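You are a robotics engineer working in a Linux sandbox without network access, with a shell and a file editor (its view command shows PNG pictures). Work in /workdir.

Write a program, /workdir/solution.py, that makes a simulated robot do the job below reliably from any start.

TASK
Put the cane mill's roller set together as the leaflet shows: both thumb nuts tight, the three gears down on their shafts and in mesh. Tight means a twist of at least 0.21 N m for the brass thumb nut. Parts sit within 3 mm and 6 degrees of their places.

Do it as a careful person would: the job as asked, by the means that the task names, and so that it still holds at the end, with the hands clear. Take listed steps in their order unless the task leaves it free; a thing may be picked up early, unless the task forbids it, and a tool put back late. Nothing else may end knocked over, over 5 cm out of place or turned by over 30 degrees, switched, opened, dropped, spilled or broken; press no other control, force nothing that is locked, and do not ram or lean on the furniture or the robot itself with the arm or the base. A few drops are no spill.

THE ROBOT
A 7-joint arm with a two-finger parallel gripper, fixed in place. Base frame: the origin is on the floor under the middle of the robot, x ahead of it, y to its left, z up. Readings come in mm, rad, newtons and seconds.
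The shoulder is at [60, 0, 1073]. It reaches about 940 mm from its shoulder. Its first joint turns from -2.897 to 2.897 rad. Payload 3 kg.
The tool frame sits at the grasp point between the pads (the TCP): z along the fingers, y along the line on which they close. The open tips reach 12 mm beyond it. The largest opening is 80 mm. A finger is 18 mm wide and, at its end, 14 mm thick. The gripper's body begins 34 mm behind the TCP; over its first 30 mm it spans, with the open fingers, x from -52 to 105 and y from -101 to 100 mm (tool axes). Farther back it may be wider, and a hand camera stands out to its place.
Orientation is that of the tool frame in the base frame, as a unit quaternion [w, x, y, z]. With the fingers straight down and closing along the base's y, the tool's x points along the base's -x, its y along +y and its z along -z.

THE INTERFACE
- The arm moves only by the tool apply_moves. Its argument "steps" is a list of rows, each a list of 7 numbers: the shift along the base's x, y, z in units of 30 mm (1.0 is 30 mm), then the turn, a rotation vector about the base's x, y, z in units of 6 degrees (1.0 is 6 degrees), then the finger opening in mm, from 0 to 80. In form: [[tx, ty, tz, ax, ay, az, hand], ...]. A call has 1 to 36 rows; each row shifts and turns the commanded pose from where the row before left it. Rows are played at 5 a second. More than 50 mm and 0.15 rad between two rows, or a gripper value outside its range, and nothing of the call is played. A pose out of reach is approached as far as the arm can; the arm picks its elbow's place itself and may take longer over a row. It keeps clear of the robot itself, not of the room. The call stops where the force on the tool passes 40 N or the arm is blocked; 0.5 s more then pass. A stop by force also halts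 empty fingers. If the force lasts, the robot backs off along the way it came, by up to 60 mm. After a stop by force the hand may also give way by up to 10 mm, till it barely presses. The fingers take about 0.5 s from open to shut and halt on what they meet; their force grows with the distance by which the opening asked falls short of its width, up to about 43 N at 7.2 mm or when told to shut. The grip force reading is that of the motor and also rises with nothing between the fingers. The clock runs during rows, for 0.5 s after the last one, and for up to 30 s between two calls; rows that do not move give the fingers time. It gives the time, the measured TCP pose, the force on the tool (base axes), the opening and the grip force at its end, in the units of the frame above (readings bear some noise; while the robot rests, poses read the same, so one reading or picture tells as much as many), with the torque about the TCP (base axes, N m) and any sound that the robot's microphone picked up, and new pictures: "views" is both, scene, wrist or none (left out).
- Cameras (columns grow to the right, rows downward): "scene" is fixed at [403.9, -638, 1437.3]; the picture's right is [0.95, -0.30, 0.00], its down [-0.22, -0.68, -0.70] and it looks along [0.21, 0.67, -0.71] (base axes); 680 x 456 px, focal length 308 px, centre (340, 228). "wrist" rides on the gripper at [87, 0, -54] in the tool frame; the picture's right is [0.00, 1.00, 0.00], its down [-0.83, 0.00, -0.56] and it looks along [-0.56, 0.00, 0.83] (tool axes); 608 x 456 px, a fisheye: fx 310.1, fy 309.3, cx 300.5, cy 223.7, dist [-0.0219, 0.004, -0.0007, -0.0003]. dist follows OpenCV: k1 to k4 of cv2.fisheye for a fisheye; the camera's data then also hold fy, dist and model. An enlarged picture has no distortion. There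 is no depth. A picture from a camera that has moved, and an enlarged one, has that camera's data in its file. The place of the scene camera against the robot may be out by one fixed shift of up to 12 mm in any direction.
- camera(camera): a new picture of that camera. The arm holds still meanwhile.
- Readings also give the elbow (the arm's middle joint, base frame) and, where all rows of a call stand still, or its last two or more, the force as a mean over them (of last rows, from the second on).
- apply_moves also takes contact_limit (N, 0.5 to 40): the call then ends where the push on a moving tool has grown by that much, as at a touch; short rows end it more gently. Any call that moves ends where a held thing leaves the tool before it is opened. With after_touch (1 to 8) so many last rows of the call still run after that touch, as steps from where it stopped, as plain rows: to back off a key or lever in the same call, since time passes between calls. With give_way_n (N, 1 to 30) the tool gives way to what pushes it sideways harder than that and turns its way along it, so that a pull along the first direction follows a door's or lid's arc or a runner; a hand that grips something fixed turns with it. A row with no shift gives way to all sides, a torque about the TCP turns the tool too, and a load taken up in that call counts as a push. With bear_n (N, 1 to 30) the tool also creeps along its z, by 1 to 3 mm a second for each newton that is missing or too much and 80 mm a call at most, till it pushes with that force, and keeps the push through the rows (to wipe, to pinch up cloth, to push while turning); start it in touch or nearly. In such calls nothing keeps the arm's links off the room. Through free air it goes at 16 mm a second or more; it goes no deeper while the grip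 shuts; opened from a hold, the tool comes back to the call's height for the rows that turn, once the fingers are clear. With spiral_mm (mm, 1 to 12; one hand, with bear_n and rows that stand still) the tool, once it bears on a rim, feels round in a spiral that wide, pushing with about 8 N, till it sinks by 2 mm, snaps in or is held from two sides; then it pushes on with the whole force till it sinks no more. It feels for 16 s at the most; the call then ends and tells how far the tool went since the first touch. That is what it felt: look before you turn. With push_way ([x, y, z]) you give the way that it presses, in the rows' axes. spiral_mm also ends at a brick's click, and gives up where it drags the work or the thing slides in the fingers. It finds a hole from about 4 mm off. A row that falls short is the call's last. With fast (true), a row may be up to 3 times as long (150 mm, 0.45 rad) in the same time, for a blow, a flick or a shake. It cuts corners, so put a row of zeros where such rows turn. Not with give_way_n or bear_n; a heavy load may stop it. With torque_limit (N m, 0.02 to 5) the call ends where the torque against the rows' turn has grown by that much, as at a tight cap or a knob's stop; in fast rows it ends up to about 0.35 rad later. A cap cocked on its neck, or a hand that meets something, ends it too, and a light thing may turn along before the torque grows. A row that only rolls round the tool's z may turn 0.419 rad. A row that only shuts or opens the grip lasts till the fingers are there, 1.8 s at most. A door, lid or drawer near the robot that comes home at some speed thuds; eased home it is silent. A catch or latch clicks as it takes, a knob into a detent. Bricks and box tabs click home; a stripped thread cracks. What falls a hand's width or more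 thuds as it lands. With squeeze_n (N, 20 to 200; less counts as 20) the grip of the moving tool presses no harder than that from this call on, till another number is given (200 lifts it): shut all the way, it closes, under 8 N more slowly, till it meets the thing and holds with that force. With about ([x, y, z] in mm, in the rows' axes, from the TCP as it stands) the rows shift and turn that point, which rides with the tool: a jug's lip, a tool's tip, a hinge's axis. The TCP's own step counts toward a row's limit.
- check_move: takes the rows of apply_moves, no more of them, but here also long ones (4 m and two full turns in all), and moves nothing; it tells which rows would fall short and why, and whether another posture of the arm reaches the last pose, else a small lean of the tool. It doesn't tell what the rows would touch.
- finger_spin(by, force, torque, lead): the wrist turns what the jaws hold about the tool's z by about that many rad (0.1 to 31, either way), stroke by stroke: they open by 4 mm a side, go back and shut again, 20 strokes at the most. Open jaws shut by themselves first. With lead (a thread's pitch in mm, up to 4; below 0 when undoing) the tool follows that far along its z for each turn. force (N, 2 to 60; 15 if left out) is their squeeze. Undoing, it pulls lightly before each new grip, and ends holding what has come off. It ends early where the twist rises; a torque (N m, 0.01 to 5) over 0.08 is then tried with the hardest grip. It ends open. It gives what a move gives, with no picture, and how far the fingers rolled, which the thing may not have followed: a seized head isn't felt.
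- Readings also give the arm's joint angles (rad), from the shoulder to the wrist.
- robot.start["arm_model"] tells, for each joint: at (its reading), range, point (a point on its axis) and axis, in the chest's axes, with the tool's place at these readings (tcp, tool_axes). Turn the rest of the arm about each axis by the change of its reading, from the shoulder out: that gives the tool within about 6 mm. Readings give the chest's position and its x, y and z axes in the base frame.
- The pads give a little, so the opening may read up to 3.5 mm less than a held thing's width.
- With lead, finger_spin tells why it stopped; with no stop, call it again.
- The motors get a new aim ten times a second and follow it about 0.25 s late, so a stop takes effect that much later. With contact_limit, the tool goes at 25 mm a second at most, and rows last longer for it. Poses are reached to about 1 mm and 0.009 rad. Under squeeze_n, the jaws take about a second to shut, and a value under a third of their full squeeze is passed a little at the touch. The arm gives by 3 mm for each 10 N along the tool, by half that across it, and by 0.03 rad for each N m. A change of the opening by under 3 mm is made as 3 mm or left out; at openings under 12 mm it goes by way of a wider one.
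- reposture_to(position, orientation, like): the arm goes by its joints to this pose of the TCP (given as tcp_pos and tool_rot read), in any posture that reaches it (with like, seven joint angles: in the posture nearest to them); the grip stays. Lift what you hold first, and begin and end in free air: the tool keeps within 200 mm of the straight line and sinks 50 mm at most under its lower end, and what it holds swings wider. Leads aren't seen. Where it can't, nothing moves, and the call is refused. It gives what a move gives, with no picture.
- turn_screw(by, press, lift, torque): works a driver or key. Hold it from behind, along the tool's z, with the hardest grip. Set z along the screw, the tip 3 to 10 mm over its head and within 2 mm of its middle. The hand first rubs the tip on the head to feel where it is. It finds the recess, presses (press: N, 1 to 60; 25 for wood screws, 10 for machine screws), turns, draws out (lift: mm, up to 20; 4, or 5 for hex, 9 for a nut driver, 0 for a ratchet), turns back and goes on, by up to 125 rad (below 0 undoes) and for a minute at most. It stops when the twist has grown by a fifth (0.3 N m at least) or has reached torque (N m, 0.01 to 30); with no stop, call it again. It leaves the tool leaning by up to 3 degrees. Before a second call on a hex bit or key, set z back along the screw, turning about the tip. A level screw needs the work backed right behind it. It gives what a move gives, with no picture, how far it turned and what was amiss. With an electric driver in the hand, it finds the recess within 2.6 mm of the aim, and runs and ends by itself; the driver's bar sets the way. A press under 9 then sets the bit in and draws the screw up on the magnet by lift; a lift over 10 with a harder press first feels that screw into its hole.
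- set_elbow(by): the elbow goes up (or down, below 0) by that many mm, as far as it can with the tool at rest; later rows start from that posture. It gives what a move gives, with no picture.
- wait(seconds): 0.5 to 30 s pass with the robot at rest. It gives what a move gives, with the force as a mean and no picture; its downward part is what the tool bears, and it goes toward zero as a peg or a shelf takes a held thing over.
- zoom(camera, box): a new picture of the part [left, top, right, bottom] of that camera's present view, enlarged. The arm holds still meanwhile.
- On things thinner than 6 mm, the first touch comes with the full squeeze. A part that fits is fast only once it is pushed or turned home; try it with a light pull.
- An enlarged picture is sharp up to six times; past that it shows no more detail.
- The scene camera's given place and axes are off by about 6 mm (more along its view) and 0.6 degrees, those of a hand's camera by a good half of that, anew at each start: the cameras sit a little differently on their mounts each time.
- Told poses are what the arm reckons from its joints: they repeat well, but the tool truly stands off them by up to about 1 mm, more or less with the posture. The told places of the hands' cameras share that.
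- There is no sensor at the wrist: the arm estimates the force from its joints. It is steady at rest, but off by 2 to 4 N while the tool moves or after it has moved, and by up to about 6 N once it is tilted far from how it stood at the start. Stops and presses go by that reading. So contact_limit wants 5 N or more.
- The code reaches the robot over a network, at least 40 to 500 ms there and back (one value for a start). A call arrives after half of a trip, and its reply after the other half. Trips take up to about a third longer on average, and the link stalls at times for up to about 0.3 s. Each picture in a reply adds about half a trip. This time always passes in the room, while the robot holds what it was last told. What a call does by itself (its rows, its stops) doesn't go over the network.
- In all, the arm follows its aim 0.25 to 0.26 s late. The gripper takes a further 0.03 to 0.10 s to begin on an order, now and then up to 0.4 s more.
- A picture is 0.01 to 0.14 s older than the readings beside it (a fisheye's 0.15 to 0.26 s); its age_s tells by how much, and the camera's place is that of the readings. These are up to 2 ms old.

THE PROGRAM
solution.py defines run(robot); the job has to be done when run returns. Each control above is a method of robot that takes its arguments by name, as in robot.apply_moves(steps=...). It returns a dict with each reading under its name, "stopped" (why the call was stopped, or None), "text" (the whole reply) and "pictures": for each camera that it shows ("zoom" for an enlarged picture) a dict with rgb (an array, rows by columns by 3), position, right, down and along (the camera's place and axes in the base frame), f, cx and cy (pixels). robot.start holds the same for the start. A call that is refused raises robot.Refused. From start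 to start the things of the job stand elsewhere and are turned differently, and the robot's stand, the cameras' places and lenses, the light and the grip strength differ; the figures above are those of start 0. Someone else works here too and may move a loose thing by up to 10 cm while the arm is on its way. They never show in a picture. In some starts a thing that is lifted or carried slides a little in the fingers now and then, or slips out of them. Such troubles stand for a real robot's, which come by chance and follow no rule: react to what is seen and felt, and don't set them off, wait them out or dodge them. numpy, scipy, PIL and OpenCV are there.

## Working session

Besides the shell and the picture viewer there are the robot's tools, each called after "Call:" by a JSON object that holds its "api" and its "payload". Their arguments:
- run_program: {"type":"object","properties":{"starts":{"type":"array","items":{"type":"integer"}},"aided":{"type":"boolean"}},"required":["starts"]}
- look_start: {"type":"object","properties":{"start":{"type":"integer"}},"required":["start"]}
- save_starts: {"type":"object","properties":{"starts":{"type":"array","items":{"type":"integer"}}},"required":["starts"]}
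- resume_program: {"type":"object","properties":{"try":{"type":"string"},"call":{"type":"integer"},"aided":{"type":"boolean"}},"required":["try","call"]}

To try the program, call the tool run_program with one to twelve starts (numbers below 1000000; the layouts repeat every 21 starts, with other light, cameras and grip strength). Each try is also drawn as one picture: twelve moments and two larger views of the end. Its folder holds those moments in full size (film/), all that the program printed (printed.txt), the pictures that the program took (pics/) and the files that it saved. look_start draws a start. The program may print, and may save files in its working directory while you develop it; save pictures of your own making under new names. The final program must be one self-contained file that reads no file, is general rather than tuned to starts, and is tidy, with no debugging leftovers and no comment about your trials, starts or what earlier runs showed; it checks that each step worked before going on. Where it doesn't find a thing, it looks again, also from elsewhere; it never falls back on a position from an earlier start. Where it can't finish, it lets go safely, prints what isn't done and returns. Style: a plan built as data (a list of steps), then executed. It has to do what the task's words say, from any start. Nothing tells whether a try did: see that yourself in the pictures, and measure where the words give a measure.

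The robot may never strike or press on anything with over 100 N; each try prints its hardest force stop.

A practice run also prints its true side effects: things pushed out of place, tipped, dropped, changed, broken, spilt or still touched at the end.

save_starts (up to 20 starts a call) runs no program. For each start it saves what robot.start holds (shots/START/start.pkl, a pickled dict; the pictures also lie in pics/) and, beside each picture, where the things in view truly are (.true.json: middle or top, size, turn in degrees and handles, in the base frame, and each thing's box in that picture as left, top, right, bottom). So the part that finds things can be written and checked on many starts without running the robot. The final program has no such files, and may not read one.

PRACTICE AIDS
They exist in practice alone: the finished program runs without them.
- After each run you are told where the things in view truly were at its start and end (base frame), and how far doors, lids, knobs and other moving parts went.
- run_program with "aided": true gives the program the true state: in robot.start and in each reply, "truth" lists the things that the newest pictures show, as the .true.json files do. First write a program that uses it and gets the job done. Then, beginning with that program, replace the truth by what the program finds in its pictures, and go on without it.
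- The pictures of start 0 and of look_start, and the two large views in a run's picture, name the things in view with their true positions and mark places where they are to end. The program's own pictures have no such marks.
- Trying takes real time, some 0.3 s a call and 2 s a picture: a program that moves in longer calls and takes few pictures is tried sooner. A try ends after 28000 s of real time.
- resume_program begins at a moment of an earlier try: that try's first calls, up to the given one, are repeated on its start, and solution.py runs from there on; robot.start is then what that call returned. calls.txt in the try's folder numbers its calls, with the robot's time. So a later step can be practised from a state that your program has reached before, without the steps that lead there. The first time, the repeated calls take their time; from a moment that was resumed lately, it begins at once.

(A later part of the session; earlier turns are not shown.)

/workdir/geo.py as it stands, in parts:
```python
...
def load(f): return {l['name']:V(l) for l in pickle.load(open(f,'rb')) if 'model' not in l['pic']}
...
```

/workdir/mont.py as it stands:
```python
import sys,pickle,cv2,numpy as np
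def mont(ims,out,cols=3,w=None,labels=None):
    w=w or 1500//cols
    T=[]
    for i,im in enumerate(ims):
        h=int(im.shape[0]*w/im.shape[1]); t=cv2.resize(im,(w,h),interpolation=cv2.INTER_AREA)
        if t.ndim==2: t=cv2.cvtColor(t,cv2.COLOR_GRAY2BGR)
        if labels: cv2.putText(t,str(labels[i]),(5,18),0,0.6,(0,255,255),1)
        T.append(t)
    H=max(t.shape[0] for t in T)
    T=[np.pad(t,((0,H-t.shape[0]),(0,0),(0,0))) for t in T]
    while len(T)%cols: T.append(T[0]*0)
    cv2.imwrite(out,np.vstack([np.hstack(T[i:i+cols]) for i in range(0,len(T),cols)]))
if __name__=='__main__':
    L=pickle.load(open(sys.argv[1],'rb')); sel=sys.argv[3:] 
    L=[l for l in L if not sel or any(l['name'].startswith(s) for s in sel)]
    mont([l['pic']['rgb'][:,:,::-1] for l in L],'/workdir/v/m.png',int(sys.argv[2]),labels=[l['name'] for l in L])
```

Call:
{"api": "run_program", "payload": {"starts": [0,1,2,3,4,5,6,7,8,9], "aided": true}}

```text
start 0: the program ran to its end; ended at 13 s after 13 calls; force stops 0; side effects: none; picture: runs/008_start0/film.png
truly, at the start (base frame, mm): cane mill frame middle [690.0, -3.0, 800.0], turned -175.0 degrees; large mill roller middle [611.0, 259.0, 803.0], turned -151.0 degrees; brass bush middle [629.0, -222.0, 751.0], turned 4.0 degrees; large gear middle [563.0, -312.0, 755.0], turned -86.0 degrees; small mill roller middle [821.0, 493.0, 766.0], turned 170.0 degrees; brass bush middle [635.0, -307.0, 751.0], turned 4.0 degrees; small gear middle [557.0, -225.0, 755.0], turned -69.0 degrees; small mill roller middle [694.0, 434.0, 803.0], turned -177.0 degrees; brass bush middle [642.0, -391.0, 751.0], turned 4.0 degrees; small gear middle [570.0, -400.0, 755.0], turned -52.0 degrees; bearing plate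 middle [721.0, -305.0, 771.0], turned 105.0 degrees; brass thumb nut middle [742.0, 324.0, 753.0], turned 76.0 degrees; brass thumb nut middle [697.0, 376.0, 753.0], turned -29.0 degrees; roller tray middle [708.0, 323.0, 748.0], turned -92.0 degrees
truly, at the end (base frame, mm): cane mill frame middle [690.0, -3.0, 800.0], turned -175.0 degrees; brass bush middle [629.0, -222.0, 751.0], turned 4.0 degrees; large gear middle [563.0, -312.0, 755.0], turned -86.0 degrees; brass bush middle [635.0, -307.0, 751.0], turned 4.0 degrees; small gear middle [557.0, -225.0, 755.0], turned -69.0 degrees; brass bush middle [642.0, -391.0, 751.0], turned 4.0 degrees; small gear middle [570.0, -400.0, 755.0], turned -52.0 degrees; bearing plate middle [721.0, -305.0, 771.0], turned 105.0 degrees; gear tray middle [665.0, -304.0, 748.0], turned -86.0 degrees

start 1: the program ran to its end; ended at 11 s after 13 calls; force stops 0; side effects: none; picture: runs/008_start1/film.png
truly, at the start (base frame, mm): cane mill frame middle [664.0, -57.0, 800.0], turned -27.0 degrees; large mill roller middle [701.0, 64.0, 767.0], turned -159.0 degrees; brass bush middle [636.0, -266.0, 751.0], turned 2.0 degrees; large gear middle [567.0, -354.0, 755.0], turned -88.0 degrees; small mill roller middle [699.0, 389.0, 803.0], turned 89.0 degrees; brass bush middle [639.0, -351.0, 751.0], turned 2.0 degrees; small gear middle [564.0, -266.0, 755.0], turned -71.0 degrees; small mill roller middle [717.0, 150.0, 803.0], turned -173.0 degrees; brass bush middle [642.0, -436.0, 751.0], turned 2.0 degrees; small gear middle [570.0, -442.0, 755.0], turned -54.0 degrees; bearing plate middle [747.0, -442.0, 770.0], turned -141.0 degrees; brass thumb nut middle [589.0, 360.0, 753.0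], turned -174.0 degrees; brass thumb nut middle [696.0, 263.0, 753.0], turned -131.0 degrees
truly, at the end (base frame, mm): cane mill frame middle [664.0, -57.0, 800.0], turned -27.0 degrees; large mill roller middle [701.0, 64.0, 767.0], turned -159.0 degrees; brass bush middle [636.0, -266.0, 751.0], turned 2.0 degrees; large gear middle [567.0, -354.0, 755.0], turned -88.0 degrees; small mill roller middle [699.0, 389.0, 803.0], turned 89.0 degrees; brass bush middle [639.0, -351.0, 751.0], turned 2.0 degrees; small gear middle [564.0, -266.0, 755.0], turned -71.0 degrees; small mill roller middle [717.0, 150.0, 803.0], turned -173.0 degrees; brass bush middle [642.0, -436.0, 751.0], turned 2.0 degrees; small gear middle [570.0, -442.0, 755.0], turned -54.0 degrees; bearing plate middle [747.0, -442.0, 770.0], turned -141.0 degrees; brass thumb nut middle [589.0, 360.0, 753.0], turned -174.0 degrees; brass thumb nut middle [696.0, 263.0, 753.0], turned -131.0 degrees; roller tray middle [667.0, 260.0, 748.0], turned -87.0 degrees

start 2: the program ran to its end; ended at 13 s after 13 calls; force stops 0; side effects: none; picture: runs/008_start2/film.png
truly, at the start (base frame, mm): cane mill frame middle [424.0, 518.0, 800.0], turned -128.0 degrees; large mill roller middle [267.0, 566.0, 803.0], turned -55.0 degrees; brass bush middle [642.0, 327.0, 751.0], turned -6.0 degrees; large gear middle [583.0, 131.0, 755.0], turned -45.0 degrees; small mill roller middle [198.0, 826.0, 803.0], turned -61.0 degrees; brass bush middle [618.0, 215.0, 751.0], turned 135.0 degrees; small gear middle [521.0, 194.0, 755.0], turned -28.0 degrees; small mill roller middle [257.0, 761.0, 803.0], turned 88.0 degrees; brass bush middle [694.0, 122.0, 751.0], turned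 45.0 degrees; small gear middle [666.0, 56.0, 755.0], turned 113.0 degrees; bearing plate middle [792.0, 220.0, 771.0], turned -108.0 degrees; brass thumb nut middle [123.0, 647.0, 753.0], turned 69.0 degrees; brass thumb nut middle [208.0, 682.0, 753.0], turned -19.0 degrees; roller tray middle [201.0, 659.0, 748.0], turned -49.0 degrees
truly, at the end (base frame, mm): cane mill frame middle [424.0, 518.0, 800.0], turned -128.0 degrees; large mill roller middle [267.0, 566.0, 803.0], turned -55.0 degrees; brass bush middle [642.0, 327.0, 751.0], turned -6.0 degrees; large gear middle [583.0, 131.0, 755.0], turned -45.0 degrees; small mill roller middle [198.0, 826.0, 803.0], turned -61.0 degrees; brass bush middle [618.0, 215.0, 751.0], turned 135.0 degrees; small gear middle [521.0, 194.0, 755.0], turned -28.0 degrees; small mill roller middle [257.0, 761.0, 803.0], turned 88.0 degrees; brass bush middle [694.0, 122.0, 751.0], turned 45.0 degrees; small gear middle [666.0, 56.0, 755.0], turned 113.0 degrees; bearing plate middle [792.0, 220.0, 771.0], turned -108.0 degrees; brass thumb nut middle [123.0, 647.0, 753.0], turned 69.0 degrees; brass thumb nut middle [208.0, 682.0, 753.0], turned -19.0 degrees; gear tray middle [655.0, 203.0, 748.0], turned -45.0 degrees

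start 3: the program ran to its end; ended at 14 s after 13 calls; force stops 0; side effects: none; picture: runs/008_start3/film.png
truly, at the start (base frame, mm): cane mill frame middle [494.0, 527.0, 800.0], turned 127.0 degrees; large mill roller middle [282.0, 440.0, 767.0], turned 43.0 degrees; brass bush middle [615.0, 375.0, 751.0], turned -166.0 degrees; large gear middle [563.0, 164.0, 755.0], turned -47.0 degrees; small mill roller middle [120.0, 864.0, 766.0], turned -142.0 degrees; brass bush middle [616.0, 213.0, 751.0], turned 43.0 degrees; small gear middle [503.0, 228.0, 755.0], turned -30.0 degrees; small mill roller middle [171.0, 668.0, 803.0], turned 60.0 degrees; brass bush middle [674.0, 151.0, 751.0], turned 43.0 degrees; small gear middle [607.0, 93.0, 755.0], turned -132.0 degrees; bearing plate middle [723.0, 265.0, 771.0], turned -114.0 degrees; brass thumb nut middle [272.0, 602.0, 753.0], turned -110.0 degrees; brass thumb nut middle [-4.0, 720.0, 749.0], turned 170.0 degrees; roller tray middle [188.0, 682.0, 748.0], turned -45.0 degrees
truly, at the end (base frame, mm): cane mill frame middle [494.0, 527.0, 800.0], turned 127.0 degrees; large mill roller middle [282.0, 440.0, 767.0], turned 43.0 degrees; brass bush middle [615.0, 375.0, 751.0], turned -166.0 degrees; large gear middle [563.0, 164.0, 755.0], turned -47.0 degrees; small mill roller middle [120.0, 864.0, 766.0], turned -142.0 degrees; brass bush middle [616.0, 213.0, 751.0], turned 43.0 degrees; small gear middle [503.0, 228.0, 755.0], turned -30.0 degrees; small mill roller middle [171.0, 668.0, 803.0], turned 60.0 degrees; brass bush middle [674.0, 151.0, 751.0], turned 43.0 degrees; small gear middle [607.0, 93.0, 755.0], turned -132.0 degrees; bearing plate middle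 [723.0, 265.0, 771.0], turned -114.0 degrees; brass thumb nut middle [272.0, 602.0, 753.0], turned -110.0 degrees; brass thumb nut middle [-4.0, 720.0, 749.0], turned 170.0 degrees; gear tray middle [637.0, 234.0, 748.0], turned -47.0 degrees

start 4: the program ran to its end; ended at 13 s after 13 calls; force stops 0; side effects: none; picture: runs/008_start4/film.png
truly, at the start (base frame, mm): cane mill frame middle [769.0, 150.0, 800.0], turned 69.0 degrees; large mill roller middle [560.0, 102.0, 799.0], turned 92.0 degrees; brass bush middle [630.0, -68.0, 751.0], turned 0.0 degrees; large gear middle [558.0, -153.0, 755.0], turned -90.0 degrees; small mill roller middle [768.0, 543.0, 803.0], turned -41.0 degrees; brass bush middle [635.0, -186.0, 751.0], turned 82.0 degrees; small gear middle [558.0, -65.0, 755.0], turned -73.0 degrees; small mill roller middle [573.0, 656.0, 761.0], turned 4.0 degrees; brass bush middle [630.0, -238.0, 751.0], turned 0.0 degrees; small gear middle [558.0, -241.0, 755.0], turned -56.0 degrees; bearing plate middle [779.0, -168.0, 770.0], turned -160.0 degrees; brass thumb nut middle [512.0, 529.0, 753.0], turned -2.0 degrees; brass thumb nut middle [717.0, 357.0, 753.0], turned -29.0 degrees; roller tray middle [649.0, 443.0, 748.0], turned -85.0 degrees
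truly, at the end (base frame, mm): cane mill frame middle [769.0, 150.0, 800.0], turned 69.0 degrees; large mill roller middle [560.0, 102.0, 799.0], turned 92.0 degrees; brass bush middle [630.0, -68.0, 751.0], turned 0.0 degrees; large gear middle [558.0, -153.0, 755.0], turned -90.0 degrees; small mill roller middle [768.0, 543.0, 803.0], turned -41.0 degrees; brass bush middle [635.0, -186.0, 751.0], turned 82.0 degrees; small gear middle [558.0, -65.0, 755.0], turned -73.0 degrees; small mill roller middle [573.0, 656.0, 761.0], turned 4.0 degrees; brass bush middle [630.0, -238.0, 751.0], turned 0.0 degrees; small gear middle [558.0, -241.0, 755.0], turned -56.0 degrees; bearing plate middle [779.0, -168.0, 770.0], turned -160.0 degrees; brass thumb nut middle [512.0, 529.0, 753.0], turned -2.0 degrees; brass thumb nut middle [717.0, 357.0, 753.0], turned -29.0 degrees; gear tray middle [660.0, -153.0, 748.0], turned -90.0 degrees

start 5: the program ran to its end; ended at 12 s after 13 calls; force stops 0; side effects: none; picture: runs/008_start5/film.png
truly, at the start (base frame, mm): cane mill frame middle [764.0, 100.0, 800.0], turned 30.0 degrees; large mill roller middle [583.0, 217.0, 799.0], turned 49.0 degrees; brass bush middle [673.0, -128.0, 751.0], turned 53.0 degrees; large gear middle [594.0, -203.0, 755.0], turned -90.0 degrees; small mill roller middle [606.0, 530.0, 803.0], turned 30.0 degrees; brass bush middle [669.0, -237.0, 751.0], turned -170.0 degrees; small gear middle [595.0, -115.0, 755.0], turned -73.0 degrees; small mill roller middle [751.0, 326.0, 803.0], turned -23.0 degrees; brass bush middle [666.0, -288.0, 751.0], turned 0.0 degrees; small gear middle [594.0, -291.0, 755.0], turned -56.0 degrees; bearing plate middle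 [769.0, -204.0, 771.0], turned -90.0 degrees; brass thumb nut middle [815.0, 434.0, 753.0], turned 126.0 degrees; brass thumb nut middle [826.0, 333.0, 753.0], turned 88.0 degrees
truly, at the end (base frame, mm): cane mill frame middle [764.0, 100.0, 800.0], turned 30.0 degrees; large mill roller middle [583.0, 217.0, 799.0], turned 49.0 degrees; brass bush middle [673.0, -128.0, 751.0], turned 53.0 degrees; large gear middle [594.0, -203.0, 755.0], turned -90.0 degrees; small mill roller middle [606.0, 530.0, 803.0], turned 30.0 degrees; brass bush middle [669.0, -237.0, 751.0], turned -170.0 degrees; small gear middle [595.0, -115.0, 755.0], turned -73.0 degrees; small mill roller middle [751.0, 326.0, 803.0], turned -23.0 degrees; brass bush middle [666.0, -288.0, 751.0], turned 0.0 degrees; small gear middle [594.0, -291.0, 755.0], turned -56.0 degrees; bearing plate middle [769.0, -204.0, 771.0], turned -90.0 degrees; brass thumb nut middle [826.0, 333.0, 753.0], turned 88.0 degrees; gear tray middle [696.0, -204.0, 748.0], turned -90.0 degrees

start 6: the program ran to its end; ended at 11 s after 13 calls; force stops 0; side effects: none; picture: runs/008_start6/film.png
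truly, at the start (base frame, mm): cane mill frame middle [405.0, 544.0, 800.0], turned 147.0 degrees; large mill roller middle [89.0, 507.0, 803.0], turned 145.0 degrees; brass bush middle [654.0, 139.0, 747.0], turned -128.0 degrees; large gear middle [469.0, 186.0, 755.0], turned -45.0 degrees; small mill roller middle [135.0, 831.0, 803.0], turned 122.0 degrees; brass bush middle [520.0, 237.0, 751.0], turned 45.0 degrees; small gear middle [407.0, 248.0, 755.0], turned -28.0 degrees; small mill roller middle [92.0, 671.0, 803.0], turned -64.0 degrees; brass bush middle [570.0, 199.0, 751.0], turned -84.0 degrees; small gear middle [531.0, 124.0, 755.0], turned -11.0 degrees; bearing plate middle [593.0, 334.0, 771.0], turned -63.0 degrees; brass thumb nut middle [195.0, 683.0, 753.0], turned -1.0 degrees; brass thumb nut middle [-13.0, 619.0, 753.0], turned 138.0 degrees; gear tray middle [541.0, 258.0, 748.0], turned -45.0 degrees
truly, at the end (base frame, mm): cane mill frame middle [405.0, 544.0, 800.0], turned 147.0 degrees; large mill roller middle [89.0, 507.0, 803.0], turned 145.0 degrees; small mill roller middle [135.0, 831.0, 803.0], turned 122.0 degrees; small gear middle [407.0, 248.0, 755.0], turned -28.0 degrees; small mill roller middle [92.0, 671.0, 803.0], turned -64.0 degrees; bearing plate middle [593.0, 334.0, 771.0], turned -63.0 degrees; brass thumb nut middle [195.0, 683.0, 753.0], turned -1.0 degrees; brass thumb nut middle [-13.0, 619.0, 753.0], turned 138.0 degrees; roller tray middle [123.0, 665.0, 748.0], turned -45.0 degrees

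start 7: the program ran to its end; ended at 13 s after 13 calls; force stops 0; side effects: none; picture: runs/008_start7/film.png
truly, at the start (base frame, mm): cane mill frame middle [477.0, -478.0, 800.0], turned -171.0 degrees; large mill roller middle [388.0, -329.0, 799.0], turned -117.0 degrees; brass bush middle [240.0, -551.0, 751.0], turned -38.0 degrees; large gear middle [131.0, -573.0, 755.0], turned -128.0 degrees; small mill roller middle [759.0, -106.0, 799.0], turned 63.0 degrees; brass bush middle [187.0, -617.0, 751.0], turned -38.0 degrees; small gear middle [185.0, -504.0, 755.0], turned -111.0 degrees; small mill roller middle [607.0, -125.0, 803.0], turned -172.0 degrees; brass bush middle [134.0, -684.0, 751.0], turned -38.0 degrees; small gear middle [76.0, -642.0, 755.0], turned -94.0 degrees; bearing plate middle [298.0, -672.0, 771.0], turned 76.0 degrees; brass thumb nut middle [817.0, -169.0, 749.0], turned -103.0 degrees; brass thumb nut middle [703.0, -54.0, 749.0], turned 3.0 degrees; gear tray middle [211.0, -636.0, 748.0], turned -128.0 degrees; roller tray middle [644.0, -237.0, 748.0], turned -138.0 degrees; leaflet middle [679.0, -649.0, 873.0], turned -146.0 degrees
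truly, at the end (base frame, mm): cane mill frame middle [477.0, -478.0, 800.0], turned -171.0 degrees; large mill roller middle [388.0, -329.0, 799.0], turned -117.0 degrees; brass bush middle [240.0, -551.0, 751.0], turned -38.0 degrees; large gear middle [131.0, -573.0, 755.0], turned -128.0 degrees; small mill roller middle [759.0, -106.0, 799.0], turned 63.0 degrees; brass bush middle [187.0, -617.0, 751.0], turned -38.0 degrees; small gear middle [185.0, -504.0, 755.0], turned -111.0 degrees; small mill roller middle [607.0, -125.0, 803.0], turned -172.0 degrees; brass bush middle [134.0, -684.0, 751.0], turned -38.0 degrees; small gear middle [76.0, -642.0, 755.0], turned -94.0 degrees; bearing plate middle [298.0, -672.0, 771.0], turned 76.0 degrees; brass thumb nut middle [817.0, -169.0, 749.0], turned -103.0 degrees; brass thumb nut middle [703.0, -54.0, 749.0], turned 3.0 degrees; roller tray middle [644.0, -237.0, 748.0], turned -138.0 degrees

start 8: the program ran to its end; ended at 10 s after 13 calls; force stops 0; side effects: none; picture: runs/008_start8/film.png
truly, at the start (base frame, mm): cane mill frame middle [394.0, 475.0, 800.0], turned -159.0 degrees; large mill roller middle [177.0, 598.0, 803.0], turned -63.0 degrees; brass bush middle [548.0, 305.0, 751.0], turned 51.0 degrees; large gear middle [568.0, 195.0, 755.0], turned -39.0 degrees; small mill roller middle [274.0, 652.0, 803.0], turned -44.0 degrees; brass bush middle [586.0, 266.0, 751.0], turned -50.0 degrees; small gear middle [500.0, 251.0, 755.0], turned -22.0 degrees; brass bush middle [707.0, 191.0, 751.0], turned 19.0 degrees; small gear middle [634.0, 126.0, 755.0], turned 129.0 degrees; bearing plate middle [637.0, 354.0, 771.0], turned 104.0 degrees; brass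 thumb nut middle [130.0, 757.0, 753.0], turned 179.0 degrees; brass thumb nut middle [55.0, 737.0, 753.0], turned -69.0 degrees; gear tray middle [632.0, 274.0, 748.0], turned -39.0 degrees
truly, at the end (base frame, mm): cane mill frame middle [394.0, 475.0, 800.0], turned -159.0 degrees; large mill roller middle [177.0, 598.0, 803.0], turned -63.0 degrees; brass bush middle [548.0, 305.0, 751.0], turned 51.0 degrees; large gear middle [568.0, 195.0, 755.0], turned -39.0 degrees; small mill roller middle [274.0, 652.0, 803.0], turned -44.0 degrees; brass bush middle [586.0, 266.0, 751.0], turned -50.0 degrees; small gear middle [500.0, 251.0, 755.0], turned -22.0 degrees; small mill roller middle [185.0, 864.0, 803.0], turned -102.0 degrees; brass bush middle [707.0, 191.0, 751.0], turned 19.0 degrees; small gear middle [634.0, 126.0, 755.0], turned 129.0 degrees; bearing plate middle [637.0, 354.0, 771.0], turned 104.0 degrees; brass thumb nut middle [130.0, 757.0, 753.0], turned 179.0 degrees; brass thumb nut middle [55.0, 737.0, 753.0], turned -69.0 degrees; roller tray middle [191.0, 704.0, 748.0], turned -48.0 degrees

start 9: the program ran to its end; ended at 12 s after 13 calls; force stops 0; side effects: none; picture: runs/008_start9/film.png
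truly, at the start (base frame, mm): cane mill frame middle [380.0, 515.0, 800.0], turned 57.0 degrees; large mill roller middle [154.0, 635.0, 803.0], turned 48.0 degrees; brass bush middle [467.0, 369.0, 751.0], turned 41.0 degrees; large gear middle [468.0, 257.0, 755.0], turned -49.0 degrees; small mill roller middle [327.0, 749.0, 766.0], turned -115.0 degrees; brass bush middle [523.0, 304.0, 751.0], turned 41.0 degrees; small gear middle [411.0, 324.0, 755.0], turned -32.0 degrees; small mill roller middle [203.0, 845.0, 803.0], turned 42.0 degrees; brass bush middle [592.0, 222.0, 751.0], turned -64.0 degrees; small gear middle [523.0, 165.0, 755.0], turned 162.0 degrees; bearing plate middle [637.0, 381.0, 770.0], turned 66.0 degrees; brass thumb nut middle [14.0, 812.0, 753.0], turned -178.0 degrees; brass thumb nut middle [216.0, 712.0, 753.0], turned 37.0 degrees
truly, at the end (base frame, mm): cane mill frame middle [380.0, 515.0, 800.0], turned 57.0 degrees; large mill roller middle [154.0, 635.0, 803.0], turned 48.0 degrees; brass bush middle [467.0, 369.0, 751.0], turned 41.0 degrees; large gear middle [468.0, 257.0, 755.0], turned -49.0 degrees; small mill roller middle [327.0, 749.0, 766.0], turned -115.0 degrees; brass bush middle [523.0, 304.0, 751.0], turned 41.0 degrees; small gear middle [411.0, 324.0, 755.0], turned -32.0 degrees; small mill roller middle [203.0, 845.0, 803.0], turned 42.0 degrees; brass bush middle [592.0, 222.0, 751.0], turned -64.0 degrees; small gear middle [523.0, 165.0, 755.0], turned 162.0 degrees; bearing plate middle [637.0, 381.0, 770.0], turned 66.0 degrees; brass thumb nut middle [14.0, 812.0, 753.0], turned -178.0 degrees; brass thumb nut middle [216.0, 712.0, 753.0], turned 37.0 degrees; gear tray middle [546.0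, 324.0, 748.0], turned -49.0 degrees
```

Call:
{"api": "run_program", "payload": {"starts": [10,11,13,14,15,16,17,18,19], "aided": true}}

```text
start 10: the program ran to its end; ended at 16 s after 13 calls; force stops 0; side effects: none; picture: runs/009_start10/film.png
truly, at the start (base frame, mm): cane mill frame middle [356.0, 522.0, 800.0], turned 180.0 degrees; large mill roller middle [114.0, 535.0, 803.0], turned 43.0 degrees; brass bush middle [478.0, 310.0, 751.0], turned 40.0 degrees; large gear middle [479.0, 198.0, 755.0], turned -50.0 degrees; small mill roller middle [155.0, 729.0, 803.0], turned -122.0 degrees; brass bush middle [533.0, 245.0, 751.0], turned 40.0 degrees; small gear middle [421.0, 265.0, 755.0], turned -33.0 degrees; small mill roller middle [86.0, 792.0, 803.0], turned 85.0 degrees; brass bush middle [602.0, 155.0, 751.0], turned 53.0 degrees; small gear middle [536.0, 131.0, 755.0], turned -16.0 degrees; bearing plate middle [670.0, 221.0, 770.0], turned 94.0 degrees; brass thumb nut middle [-71.0, 725.0, 749.0], turned 161.0 degrees; brass thumb nut middle [193.0, 623.0, 753.0], turned 156.0 degrees; roller tray middle [117.0, 682.0, 748.0], turned -45.0 degrees; gear tray middle [556.0, 265.0, 748.0], turned -50.0 degrees
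truly, at the end (base frame, mm): cane mill frame middle [356.0, 522.0, 800.0], turned 180.0 degrees; large mill roller middle [114.0, 535.0, 803.0], turned 43.0 degrees; brass bush middle [478.0, 310.0, 751.0], turned 40.0 degrees; large gear middle [479.0, 198.0, 755.0], turned -50.0 degrees; small mill roller middle [155.0, 729.0, 803.0], turned -122.0 degrees; brass bush middle [533.0, 245.0, 751.0], turned 40.0 degrees; small gear middle [421.0, 265.0, 755.0], turned -33.0 degrees; small mill roller middle [86.0, 792.0, 803.0], turned 85.0 degrees; brass bush middle [602.0, 155.0, 751.0], turned 53.0 degrees; small gear middle [536.0, 131.0, 755.0], turned -16.0 degrees; bearing plate middle [670.0, 221.0, 770.0], turned 94.0 degrees; brass thumb nut middle [-71.0, 725.0, 749.0], turned 161.0 degrees; brass thumb nut middle [193.0, 623.0, 753.0], turned 156.0 degrees; gear tray middle [556.0, 265.0, 748.0], turned -50.0 degrees

start 11: the program ran to its end; ended at 11 s after 13 calls; force stops 0; side effects: none; picture: runs/009_start11/film.png
truly, at the start (base frame, mm): cane mill frame middle [615.0, -52.0, 800.0], turned -179.0 degrees; large mill roller middle [497.0, 60.0, 799.0], turned -180.0 degrees; brass bush middle [630.0, -233.0, 751.0], turned -4.0 degrees; large gear middle [552.0, -313.0, 755.0], turned -94.0 degrees; small mill roller middle [489.0, 398.0, 803.0], turned -52.0 degrees; brass bush middle [624.0, -318.0, 751.0], turned -4.0 degrees; small gear middle [558.0, -225.0, 755.0], turned -77.0 degrees; small mill roller middle [665.0, 323.0, 803.0], turned -132.0 degrees; brass bush middle [601.0, -395.0, 751.0], turned -130.0 degrees; small gear middle [523.0, -423.0, 755.0], turned -122.0 degrees; bearing plate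 middle [695.0, -412.0, 770.0], turned 85.0 degrees; brass thumb nut middle [542.0, 464.0, 749.0], turned 142.0 degrees; brass thumb nut middle [570.0, 378.0, 753.0], turned -146.0 degrees; gear tray middle [654.0, -320.0, 748.0], turned -94.0 degrees
truly, at the end (base frame, mm): cane mill frame middle [615.0, -52.0, 800.0], turned -179.0 degrees; large mill roller middle [497.0, 60.0, 799.0], turned -180.0 degrees; brass bush middle [630.0, -233.0, 751.0], turned -4.0 degrees; large gear middle [552.0, -313.0, 755.0], turned -94.0 degrees; small mill roller middle [489.0, 398.0, 803.0], turned -52.0 degrees; brass bush middle [624.0, -318.0, 751.0], turned -4.0 degrees; small gear middle [558.0, -225.0, 755.0], turned -77.0 degrees; small mill roller middle [665.0, 323.0, 803.0], turned -132.0 degrees; brass bush middle [601.0, -395.0, 751.0], turned -130.0 degrees; small gear middle [523.0, -423.0, 755.0], turned -122.0 degrees; bearing plate middle [695.0, -412.0, 770.0], turned 85.0 degrees; brass thumb nut middle [542.0, 464.0, 749.0], turned 142.0 degrees; brass thumb nut middle [570.0, 378.0, 753.0], turned -146.0 degrees; roller tray middle [615.0, 300.0, 748.0], turned -90.0 degrees

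start 13: the program ran to its end; ended at 12 s after 13 calls; force stops 0; side effects: none; picture: runs/009_start13/film.png
truly, at the start (base frame, mm): cane mill frame middle [532.0, 467.0, 800.0], turned 74.0 degrees; large mill roller middle [290.0, 468.0, 803.0], turned 161.0 degrees; brass bush middle [651.0, 265.0, 751.0], turned 37.0 degrees; large gear middle [645.0, 153.0, 755.0], turned -53.0 degrees; small mill roller middle [319.0, 591.0, 778.0], turned 137.0 degrees; brass bush middle [703.0, 197.0, 751.0], turned 37.0 degrees; small gear middle [592.0, 223.0, 755.0], turned -36.0 degrees; small mill roller middle [248.0, 783.0, 803.0], turned 19.0 degrees; brass bush middle [754.0, 129.0, 751.0], turned 37.0 degrees; small gear middle [710.0, 86.0, 755.0], turned 106.0 degrees; bearing plate middle [813.0, 197.0, 771.0], turned -57.0 degrees; brass thumb nut middle [165.0, 749.0, 749.0], turned -74.0 degrees; brass thumb nut middle [322.0, 681.0, 753.0], turned 146.0 degrees; roller tray middle [293.0, 647.0, 748.0], turned -45.0 degrees
truly, at the end (base frame, mm): cane mill frame middle [532.0, 467.0, 800.0], turned 74.0 degrees; large mill roller middle [290.0, 468.0, 803.0], turned 161.0 degrees; brass bush middle [651.0, 265.0, 751.0], turned 37.0 degrees; large gear middle [645.0, 153.0, 755.0], turned -53.0 degrees; small mill roller middle [319.0, 591.0, 778.0], turned 137.0 degrees; brass bush middle [703.0, 197.0, 751.0], turned 37.0 degrees; small gear middle [592.0, 223.0, 755.0], turned -36.0 degrees; small mill roller middle [248.0, 783.0, 803.0], turned 19.0 degrees; brass bush middle [754.0, 129.0, 751.0], turned 37.0 degrees; small gear middle [710.0, 86.0, 755.0], turned 106.0 degrees; bearing plate middle [813.0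, 197.0, 771.0], turned -57.0 degrees; brass thumb nut middle [165.0, 749.0, 749.0], turned -74.0 degrees; brass thumb nut middle [322.0, 681.0, 753.0], turned 146.0 degrees; gear tray middle [727.0, 215.0, 748.0], turned -53.0 degrees

start 14: the program ran to its end; ended at 18 s after 13 calls; force stops 0; side effects: none; picture: runs/009_start14/film.png
truly, at the start (base frame, mm): cane mill frame middle [400.0, 554.0, 800.0], turned -152.0 degrees; large mill roller middle [237.0, 520.0, 767.0], turned 165.0 degrees; brass bush middle [642.0, 127.0, 747.0], turned 58.0 degrees; large gear middle [504.0, 221.0, 755.0], turned -45.0 degrees; small mill roller middle [77.0, 817.0, 803.0], turned 132.0 degrees; brass bush middle [555.0, 272.0, 751.0], turned 45.0 degrees; small gear middle [442.0, 284.0, 755.0], turned -28.0 degrees; small mill roller middle [209.0, 705.0, 803.0], turned -130.0 degrees; brass bush middle [589.0, 190.0, 751.0], turned -144.0 degrees; small gear middle [553.0, 140.0, 755.0], turned 33.0 degrees; bearing plate middle [696.0, 213.0, 769.0], turned 132.0 degrees; brass thumb nut middle [51.0, 767.0, 753.0], turned -138.0 degrees; brass thumb nut middle [192.0, 809.0, 753.0], turned -5.0 degrees; roller tray middle [114.0, 737.0, 748.0], turned -53.0 degrees
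truly, at the end (base frame, mm): cane mill frame middle [400.0, 554.0, 800.0], turned -152.0 degrees; large mill roller middle [237.0, 520.0, 767.0], turned 165.0 degrees; brass bush middle [642.0, 127.0, 747.0], turned 58.0 degrees; large gear middle [504.0, 221.0, 755.0], turned -45.0 degrees; small mill roller middle [77.0, 817.0, 803.0], turned 132.0 degrees; brass bush middle [555.0, 272.0, 751.0], turned 45.0 degrees; small gear middle [442.0, 284.0, 755.0], turned -28.0 degrees; small mill roller middle [209.0, 705.0, 803.0], turned -130.0 degrees; brass bush middle [589.0, 190.0, 751.0], turned -144.0 degrees; small gear middle [553.0, 140.0, 755.0], turned 33.0 degrees; bearing plate middle [696.0, 213.0, 769.0], turned 132.0 degrees; brass thumb nut middle [51.0, 767.0, 753.0], turned -138.0 degrees; brass thumb nut middle [192.0, 809.0, 753.0], turned -5.0 degrees; gear tray middle [576.0, 293.0, 748.0], turned -45.0 degrees

start 15: the program ran to its end; ended at 13 s after 13 calls; force stops 0; side effects: none; picture: runs/009_start15/film.png
truly, at the start (base frame, mm): cane mill frame middle [491.0, 499.0, 800.0], turned -61.0 degrees; large mill roller middle [351.0, 451.0, 767.0], turned 48.0 degrees; brass bush middle [602.0, 278.0, 751.0], turned 46.0 degrees; large gear middle [613.0, 167.0, 755.0], turned -44.0 degrees; small mill roller middle [212.0, 796.0, 765.0], turned 125.0 degrees; brass bush middle [656.0, 244.0, 751.0], turned -20.0 degrees; small gear middle [548.0, 218.0, 755.0], turned 109.0 degrees; small mill roller middle [305.0, 817.0, 765.0], turned 23.0 degrees; brass bush middle [725.0, 160.0, 751.0], turned 46.0 degrees; small gear middle [677.0, 106.0, 755.0], turned -10.0 degrees; bearing plate middle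 [786.0, 195.0, 770.0], turned -63.0 degrees; brass thumb nut middle [148.0, 749.0, 753.0], turned -91.0 degrees; brass thumb nut middle [275.0, 715.0, 753.0], turned -168.0 degrees; gear tray middle [684.0, 240.0, 748.0], turned -44.0 degrees
truly, at the end (base frame, mm): cane mill frame middle [491.0, 499.0, 800.0], turned -61.0 degrees; large mill roller middle [351.0, 451.0, 767.0], turned 48.0 degrees; brass bush middle [602.0, 278.0, 751.0], turned 46.0 degrees; large gear middle [613.0, 167.0, 755.0], turned -44.0 degrees; small mill roller middle [212.0, 796.0, 765.0], turned 125.0 degrees; brass bush middle [656.0, 244.0, 751.0], turned -20.0 degrees; small gear middle [548.0, 218.0, 755.0], turned 109.0 degrees; small mill roller middle [305.0, 817.0, 765.0], turned 23.0 degrees; brass bush middle [725.0, 160.0, 751.0], turned 46.0 degrees; small gear middle [677.0, 106.0, 755.0], turned -10.0 degrees; bearing plate middle [786.0, 195.0, 770.0], turned -63.0 degrees; brass thumb nut middle [148.0, 749.0, 753.0], turned -91.0 degrees; brass thumb nut middle [275.0, 715.0, 753.0], turned -168.0 degrees; roller tray middle [266.0, 697.0, 748.0], turned -44.0 degrees

start 16: the program ran to its end; ended at 16 s after 13 calls; force stops 0; side effects: none; picture: runs/009_start16/film.png
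truly, at the start (base frame, mm): cane mill frame middle [617.0, -411.0, 800.0], turned -167.0 degrees; large mill roller middle [533.0, -215.0, 767.0], turned -42.0 degrees; brass bush middle [399.0, -508.0, 751.0], turned -54.0 degrees; large gear middle [288.0, -499.0, 755.0], turned -144.0 degrees; small mill roller middle [912.0, -210.0, 803.0], turned -4.0 degrees; brass bush middle [330.0, -557.0, 751.0], turned -54.0 degrees; small gear middle [360.0, -448.0, 755.0], turned -127.0 degrees; small mill roller middle [770.0, -276.0, 803.0], turned 19.0 degrees; brass bush middle [261.0, -607.0, 751.0], turned -54.0 degrees; small gear middle [209.0, -573.0, 755.0], turned 46.0 degrees; bearing plate middle [373.0, -683.0, 771.0], turned 13.0 degrees; brass thumb nut middle [805.0, -140.0, 753.0], turned -169.0 degrees; brass thumb nut middle [874.0, -56.0, 753.0], turned 60.0 degrees; gear tray middle [347.0, -582.0, 748.0], turned -144.0 degrees
truly, at the end (base frame, mm): cane mill frame middle [617.0, -411.0, 800.0], turned -167.0 degrees; large mill roller middle [533.0, -215.0, 767.0], turned -42.0 degrees; brass bush middle [399.0, -508.0, 751.0], turned -54.0 degrees; large gear middle [288.0, -499.0, 755.0], turned -144.0 degrees; small mill roller middle [912.0, -210.0, 803.0], turned -4.0 degrees; brass bush middle [330.0, -557.0, 751.0], turned -54.0 degrees; small gear middle [360.0, -448.0, 755.0], turned -127.0 degrees; small mill roller middle [770.0, -276.0, 803.0], turned 19.0 degrees; brass bush middle [261.0, -607.0, 751.0], turned -54.0 degrees; small gear middle [209.0, -573.0, 755.0], turned 46.0 degrees; bearing plate middle [373.0, -683.0, 771.0], turned 13.0 degrees; brass thumb nut middle [805.0, -140.0, 753.0], turned -169.0 degrees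; brass thumb nut middle [874.0, -56.0, 753.0], turned 60.0 degrees; roller tray middle [803.0, -148.0, 748.0], turned -135.0 degrees

start 17: the program ran to its end; ended at 17 s after 13 calls; force stops 0; side effects: none; picture: runs/009_start17/film.png
truly, at the start (base frame, mm): cane mill frame middle [774.0, 62.0, 800.0], turned -162.0 degrees; large mill roller middle [559.0, 129.0, 799.0], turned 77.0 degrees; brass bush middle [724.0, -160.0, 751.0], turned 158.0 degrees; large gear middle [610.0, -262.0, 755.0], turned -97.0 degrees; small mill roller middle [667.0, 576.0, 761.0], turned 8.0 degrees; brass bush middle [682.0, -271.0, 751.0], turned -7.0 degrees; small gear middle [621.0, -174.0, 755.0], turned -80.0 degrees; small mill roller middle [784.0, 477.0, 803.0], turned -110.0 degrees; brass bush middle [671.0, -355.0, 751.0], turned -7.0 degrees; small gear middle [600.0, -349.0, 755.0], turned -63.0 degrees; bearing plate middle [810.0, -336.0, 770.0], turned 138.0 degrees; brass thumb nut middle [582.0, 387.0, 753.0], turned -93.0 degrees; brass thumb nut middle [693.0, 399.0, 753.0], turned 104.0 degrees; gear tray middle [711.0, -274.0, 748.0], turned -97.0 degrees
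truly, at the end (base frame, mm): cane mill frame middle [774.0, 62.0, 800.0], turned -162.0 degrees; large mill roller middle [559.0, 129.0, 799.0], turned 77.0 degrees; brass bush middle [724.0, -160.0, 751.0], turned 158.0 degrees; large gear middle [610.0, -262.0, 755.0], turned -97.0 degrees; small mill roller middle [667.0, 576.0, 761.0], turned 8.0 degrees; brass bush middle [682.0, -271.0, 751.0], turned -7.0 degrees; small gear middle [621.0, -174.0, 755.0], turned -80.0 degrees; small mill roller middle [784.0, 477.0, 803.0], turned -110.0 degrees; brass bush middle [671.0, -355.0, 751.0], turned -7.0 degrees; small gear middle [600.0, -349.0, 755.0], turned -63.0 degrees; bearing plate middle [810.0, -336.0, 770.0], turned 138.0 degrees; brass thumb nut middle [582.0, 387.0, 753.0], turned -93.0 degrees; brass thumb nut middle [693.0, 399.0, 753.0], turned 104.0 degrees; roller tray middle [727.0, 351.0, 748.0], turned -80.0 degrees

start 18: the program ran to its end; ended at 12 s after 13 calls; force stops 0; side effects: none; picture: runs/009_start18/film.png
truly, at the start (base frame, mm): cane mill frame middle [427.0, 561.0, 800.0], turned 49.0 degrees; large mill roller middle [187.0, 642.0, 803.0], turned -160.0 degrees; brass bush middle [566.0, 420.0, 751.0], turned 7.0 degrees; large gear middle [546.0, 225.0, 755.0], turned -44.0 degrees; small mill roller middle [88.0, 714.0, 803.0], turned -172.0 degrees; brass bush middle [595.0, 277.0, 751.0], turned 46.0 degrees; small gear middle [482.0, 285.0, 755.0], turned -27.0 degrees; small mill roller middle [282.0, 826.0, 803.0], turned -127.0 degrees; brass bush middle [672.0, 218.0, 751.0], turned -149.0 degrees; small gear middle [612.0, 150.0, 755.0], turned 163.0 degrees; bearing plate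 middle [743.0, 343.0, 771.0], turned -35.0 degrees; brass thumb nut middle [92.0, 806.0, 753.0], turned 131.0 degrees; brass thumb nut middle [162.0, 786.0, 753.0], turned -129.0 degrees; gear tray middle [616.0, 298.0, 748.0], turned -44.0 degrees
truly, at the end (base frame, mm): cane mill frame middle [427.0, 561.0, 800.0], turned 49.0 degrees; large mill roller middle [187.0, 642.0, 803.0], turned -160.0 degrees; brass bush middle [566.0, 420.0, 751.0], turned 7.0 degrees; large gear middle [546.0, 225.0, 755.0], turned -44.0 degrees; small mill roller middle [88.0, 714.0, 803.0], turned -172.0 degrees; brass bush middle [595.0, 277.0, 751.0], turned 46.0 degrees; small gear middle [482.0, 285.0, 755.0], turned -27.0 degrees; small mill roller middle [282.0, 826.0, 803.0], turned -127.0 degrees; brass bush middle [672.0, 218.0, 751.0], turned -149.0 degrees; small gear middle [612.0, 150.0, 755.0], turned 163.0 degrees; bearing plate middle [743.0, 343.0, 771.0], turned -35.0 degrees; brass thumb nut middle [92.0, 806.0, 753.0], turned 131.0 degrees; brass thumb nut middle [162.0, 786.0, 753.0], turned -129.0 degrees; roller tray middle [211.0, 765.0, 748.0], turned -42.0 degrees

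start 19: the program ran to its end; ended at 14 s after 13 calls; force stops 0; side effects: none; picture: runs/009_start19/film.png
truly, at the start (base frame, mm): cane mill frame middle [725.0, 96.0, 800.0], turned -102.0 degrees; large mill roller middle [587.0, 159.0, 799.0], turned 46.0 degrees; brass bush middle [661.0, -139.0, 751.0], turned -52.0 degrees; large gear middle [574.0, -251.0, 755.0], turned -74.0 degrees; small mill roller middle [731.0, 513.0, 803.0], turned -125.0 degrees; brass bush middle [644.0, -231.0, 751.0], turned 16.0 degrees; small gear middle [747.0, -103.0, 755.0], turned -150.0 degrees; small mill roller middle [579.0, 415.0, 803.0], turned -60.0 degrees; brass bush middle [667.0, -313.0, 751.0], turned 16.0 degrees; small gear middle [598.0, -336.0, 755.0], turned -40.0 degrees; bearing plate middle [764.0, -296.0, 770.0], turned -66.0 degrees; brass thumb nut middle [776.0, 372.0, 753.0], turned -34.0 degrees; brass thumb nut middle [601.0, 562.0, 749.0], turned 96.0 degrees; gear tray middle [673.0, -223.0, 748.0], turned -74.0 degrees
truly, at the end (base frame, mm): cane mill frame middle [725.0, 96.0, 800.0], turned -102.0 degrees; large mill roller middle [587.0, 159.0, 799.0], turned 46.0 degrees; brass bush middle [661.0, -139.0, 751.0], turned -52.0 degrees; large gear middle [574.0, -251.0, 755.0], turned -74.0 degrees; small mill roller middle [731.0, 513.0, 803.0], turned -125.0 degrees; brass bush middle [644.0, -231.0, 751.0], turned 16.0 degrees; small gear middle [747.0, -103.0, 755.0], turned -150.0 degrees; small mill roller middle [579.0, 415.0, 803.0], turned -60.0 degrees; brass bush middle [667.0, -313.0, 751.0], turned 16.0 degrees; small gear middle [598.0, -336.0, 755.0], turned -40.0 degrees; bearing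 plate middle [764.0, -296.0, 770.0], turned -66.0 degrees; brass thumb nut middle [776.0, 372.0, 753.0], turned -34.0 degrees; brass thumb nut middle [601.0, 562.0, 749.0], turned 96.0 degrees; roller tray middle [665.0, 400.0, 748.0], turned -90.0 degrees
```

```bash
cd /workdir
python3 - <<'E'
import pickle,cv2,numpy as np
from mont import mont
ims=[];lab=[]
for d in ['008_start0','008_start3','008_start9','009_start15']:
    L=pickle.load(open(f'runs/{d}/log.pkl','rb')); L={l['name']:l for l in L}
    for o in(-36,-18,0,18,36): ims.append(L['z%d'%o]['pic']['rgb'][:,:,::-1]); lab.append(d[4:]+' %d'%o)
mont(ims,'v/m.png',5,380,lab)
print(L['z0']['pic']['f'])
import glob
for d in sorted(glob.glob('runs/00[89]_*')):
    T={}
    for l in pickle.load(open(d+'/log.pkl','rb')):
        for t in l['truth']: T[t['name']]=t
    if 'leaflet' in T:
        a=np.radians(T['leaflet']['yaw']); e=np.array([[-np.sin(a),np.cos(a)],[-np.cos(a),-np.sin(a)]]); c=np.array(T['leaflet']['centre'][:2])
        print(d[9:],T['leaflet']['centre'],T['leaflet']['yaw'],'frame rel',(e@(np.array(T['cane mill frame']['centre'][:2])-c)).round())
E
```

```text
381.2
start1 [958.0, -23.0, 873.0] -86.0 frame rel [-296.  -13.]
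start6 [585.0, 693.0, 873.0] -35.0 frame rel [-225.   62.]
start7 [679.0, -649.0, 873.0] -146.0 frame rel [-255.  -72.]
start8 [616.0, 745.0, 873.0] -40.0 frame rel [-350.   -3.]
start9 [483.0, 816.0, 873.0] -40.0 frame rel [-297. -115.]
start10 [595.0, 712.0, 873.0] -34.0 frame rel [-291.   92.]
start11 [955.0, 88.0, 873.0] -81.0 frame rel [-358.  -85.]
start14 [671.0, 654.0, 873.0] -45.0 frame rel [-262.  121.]
```

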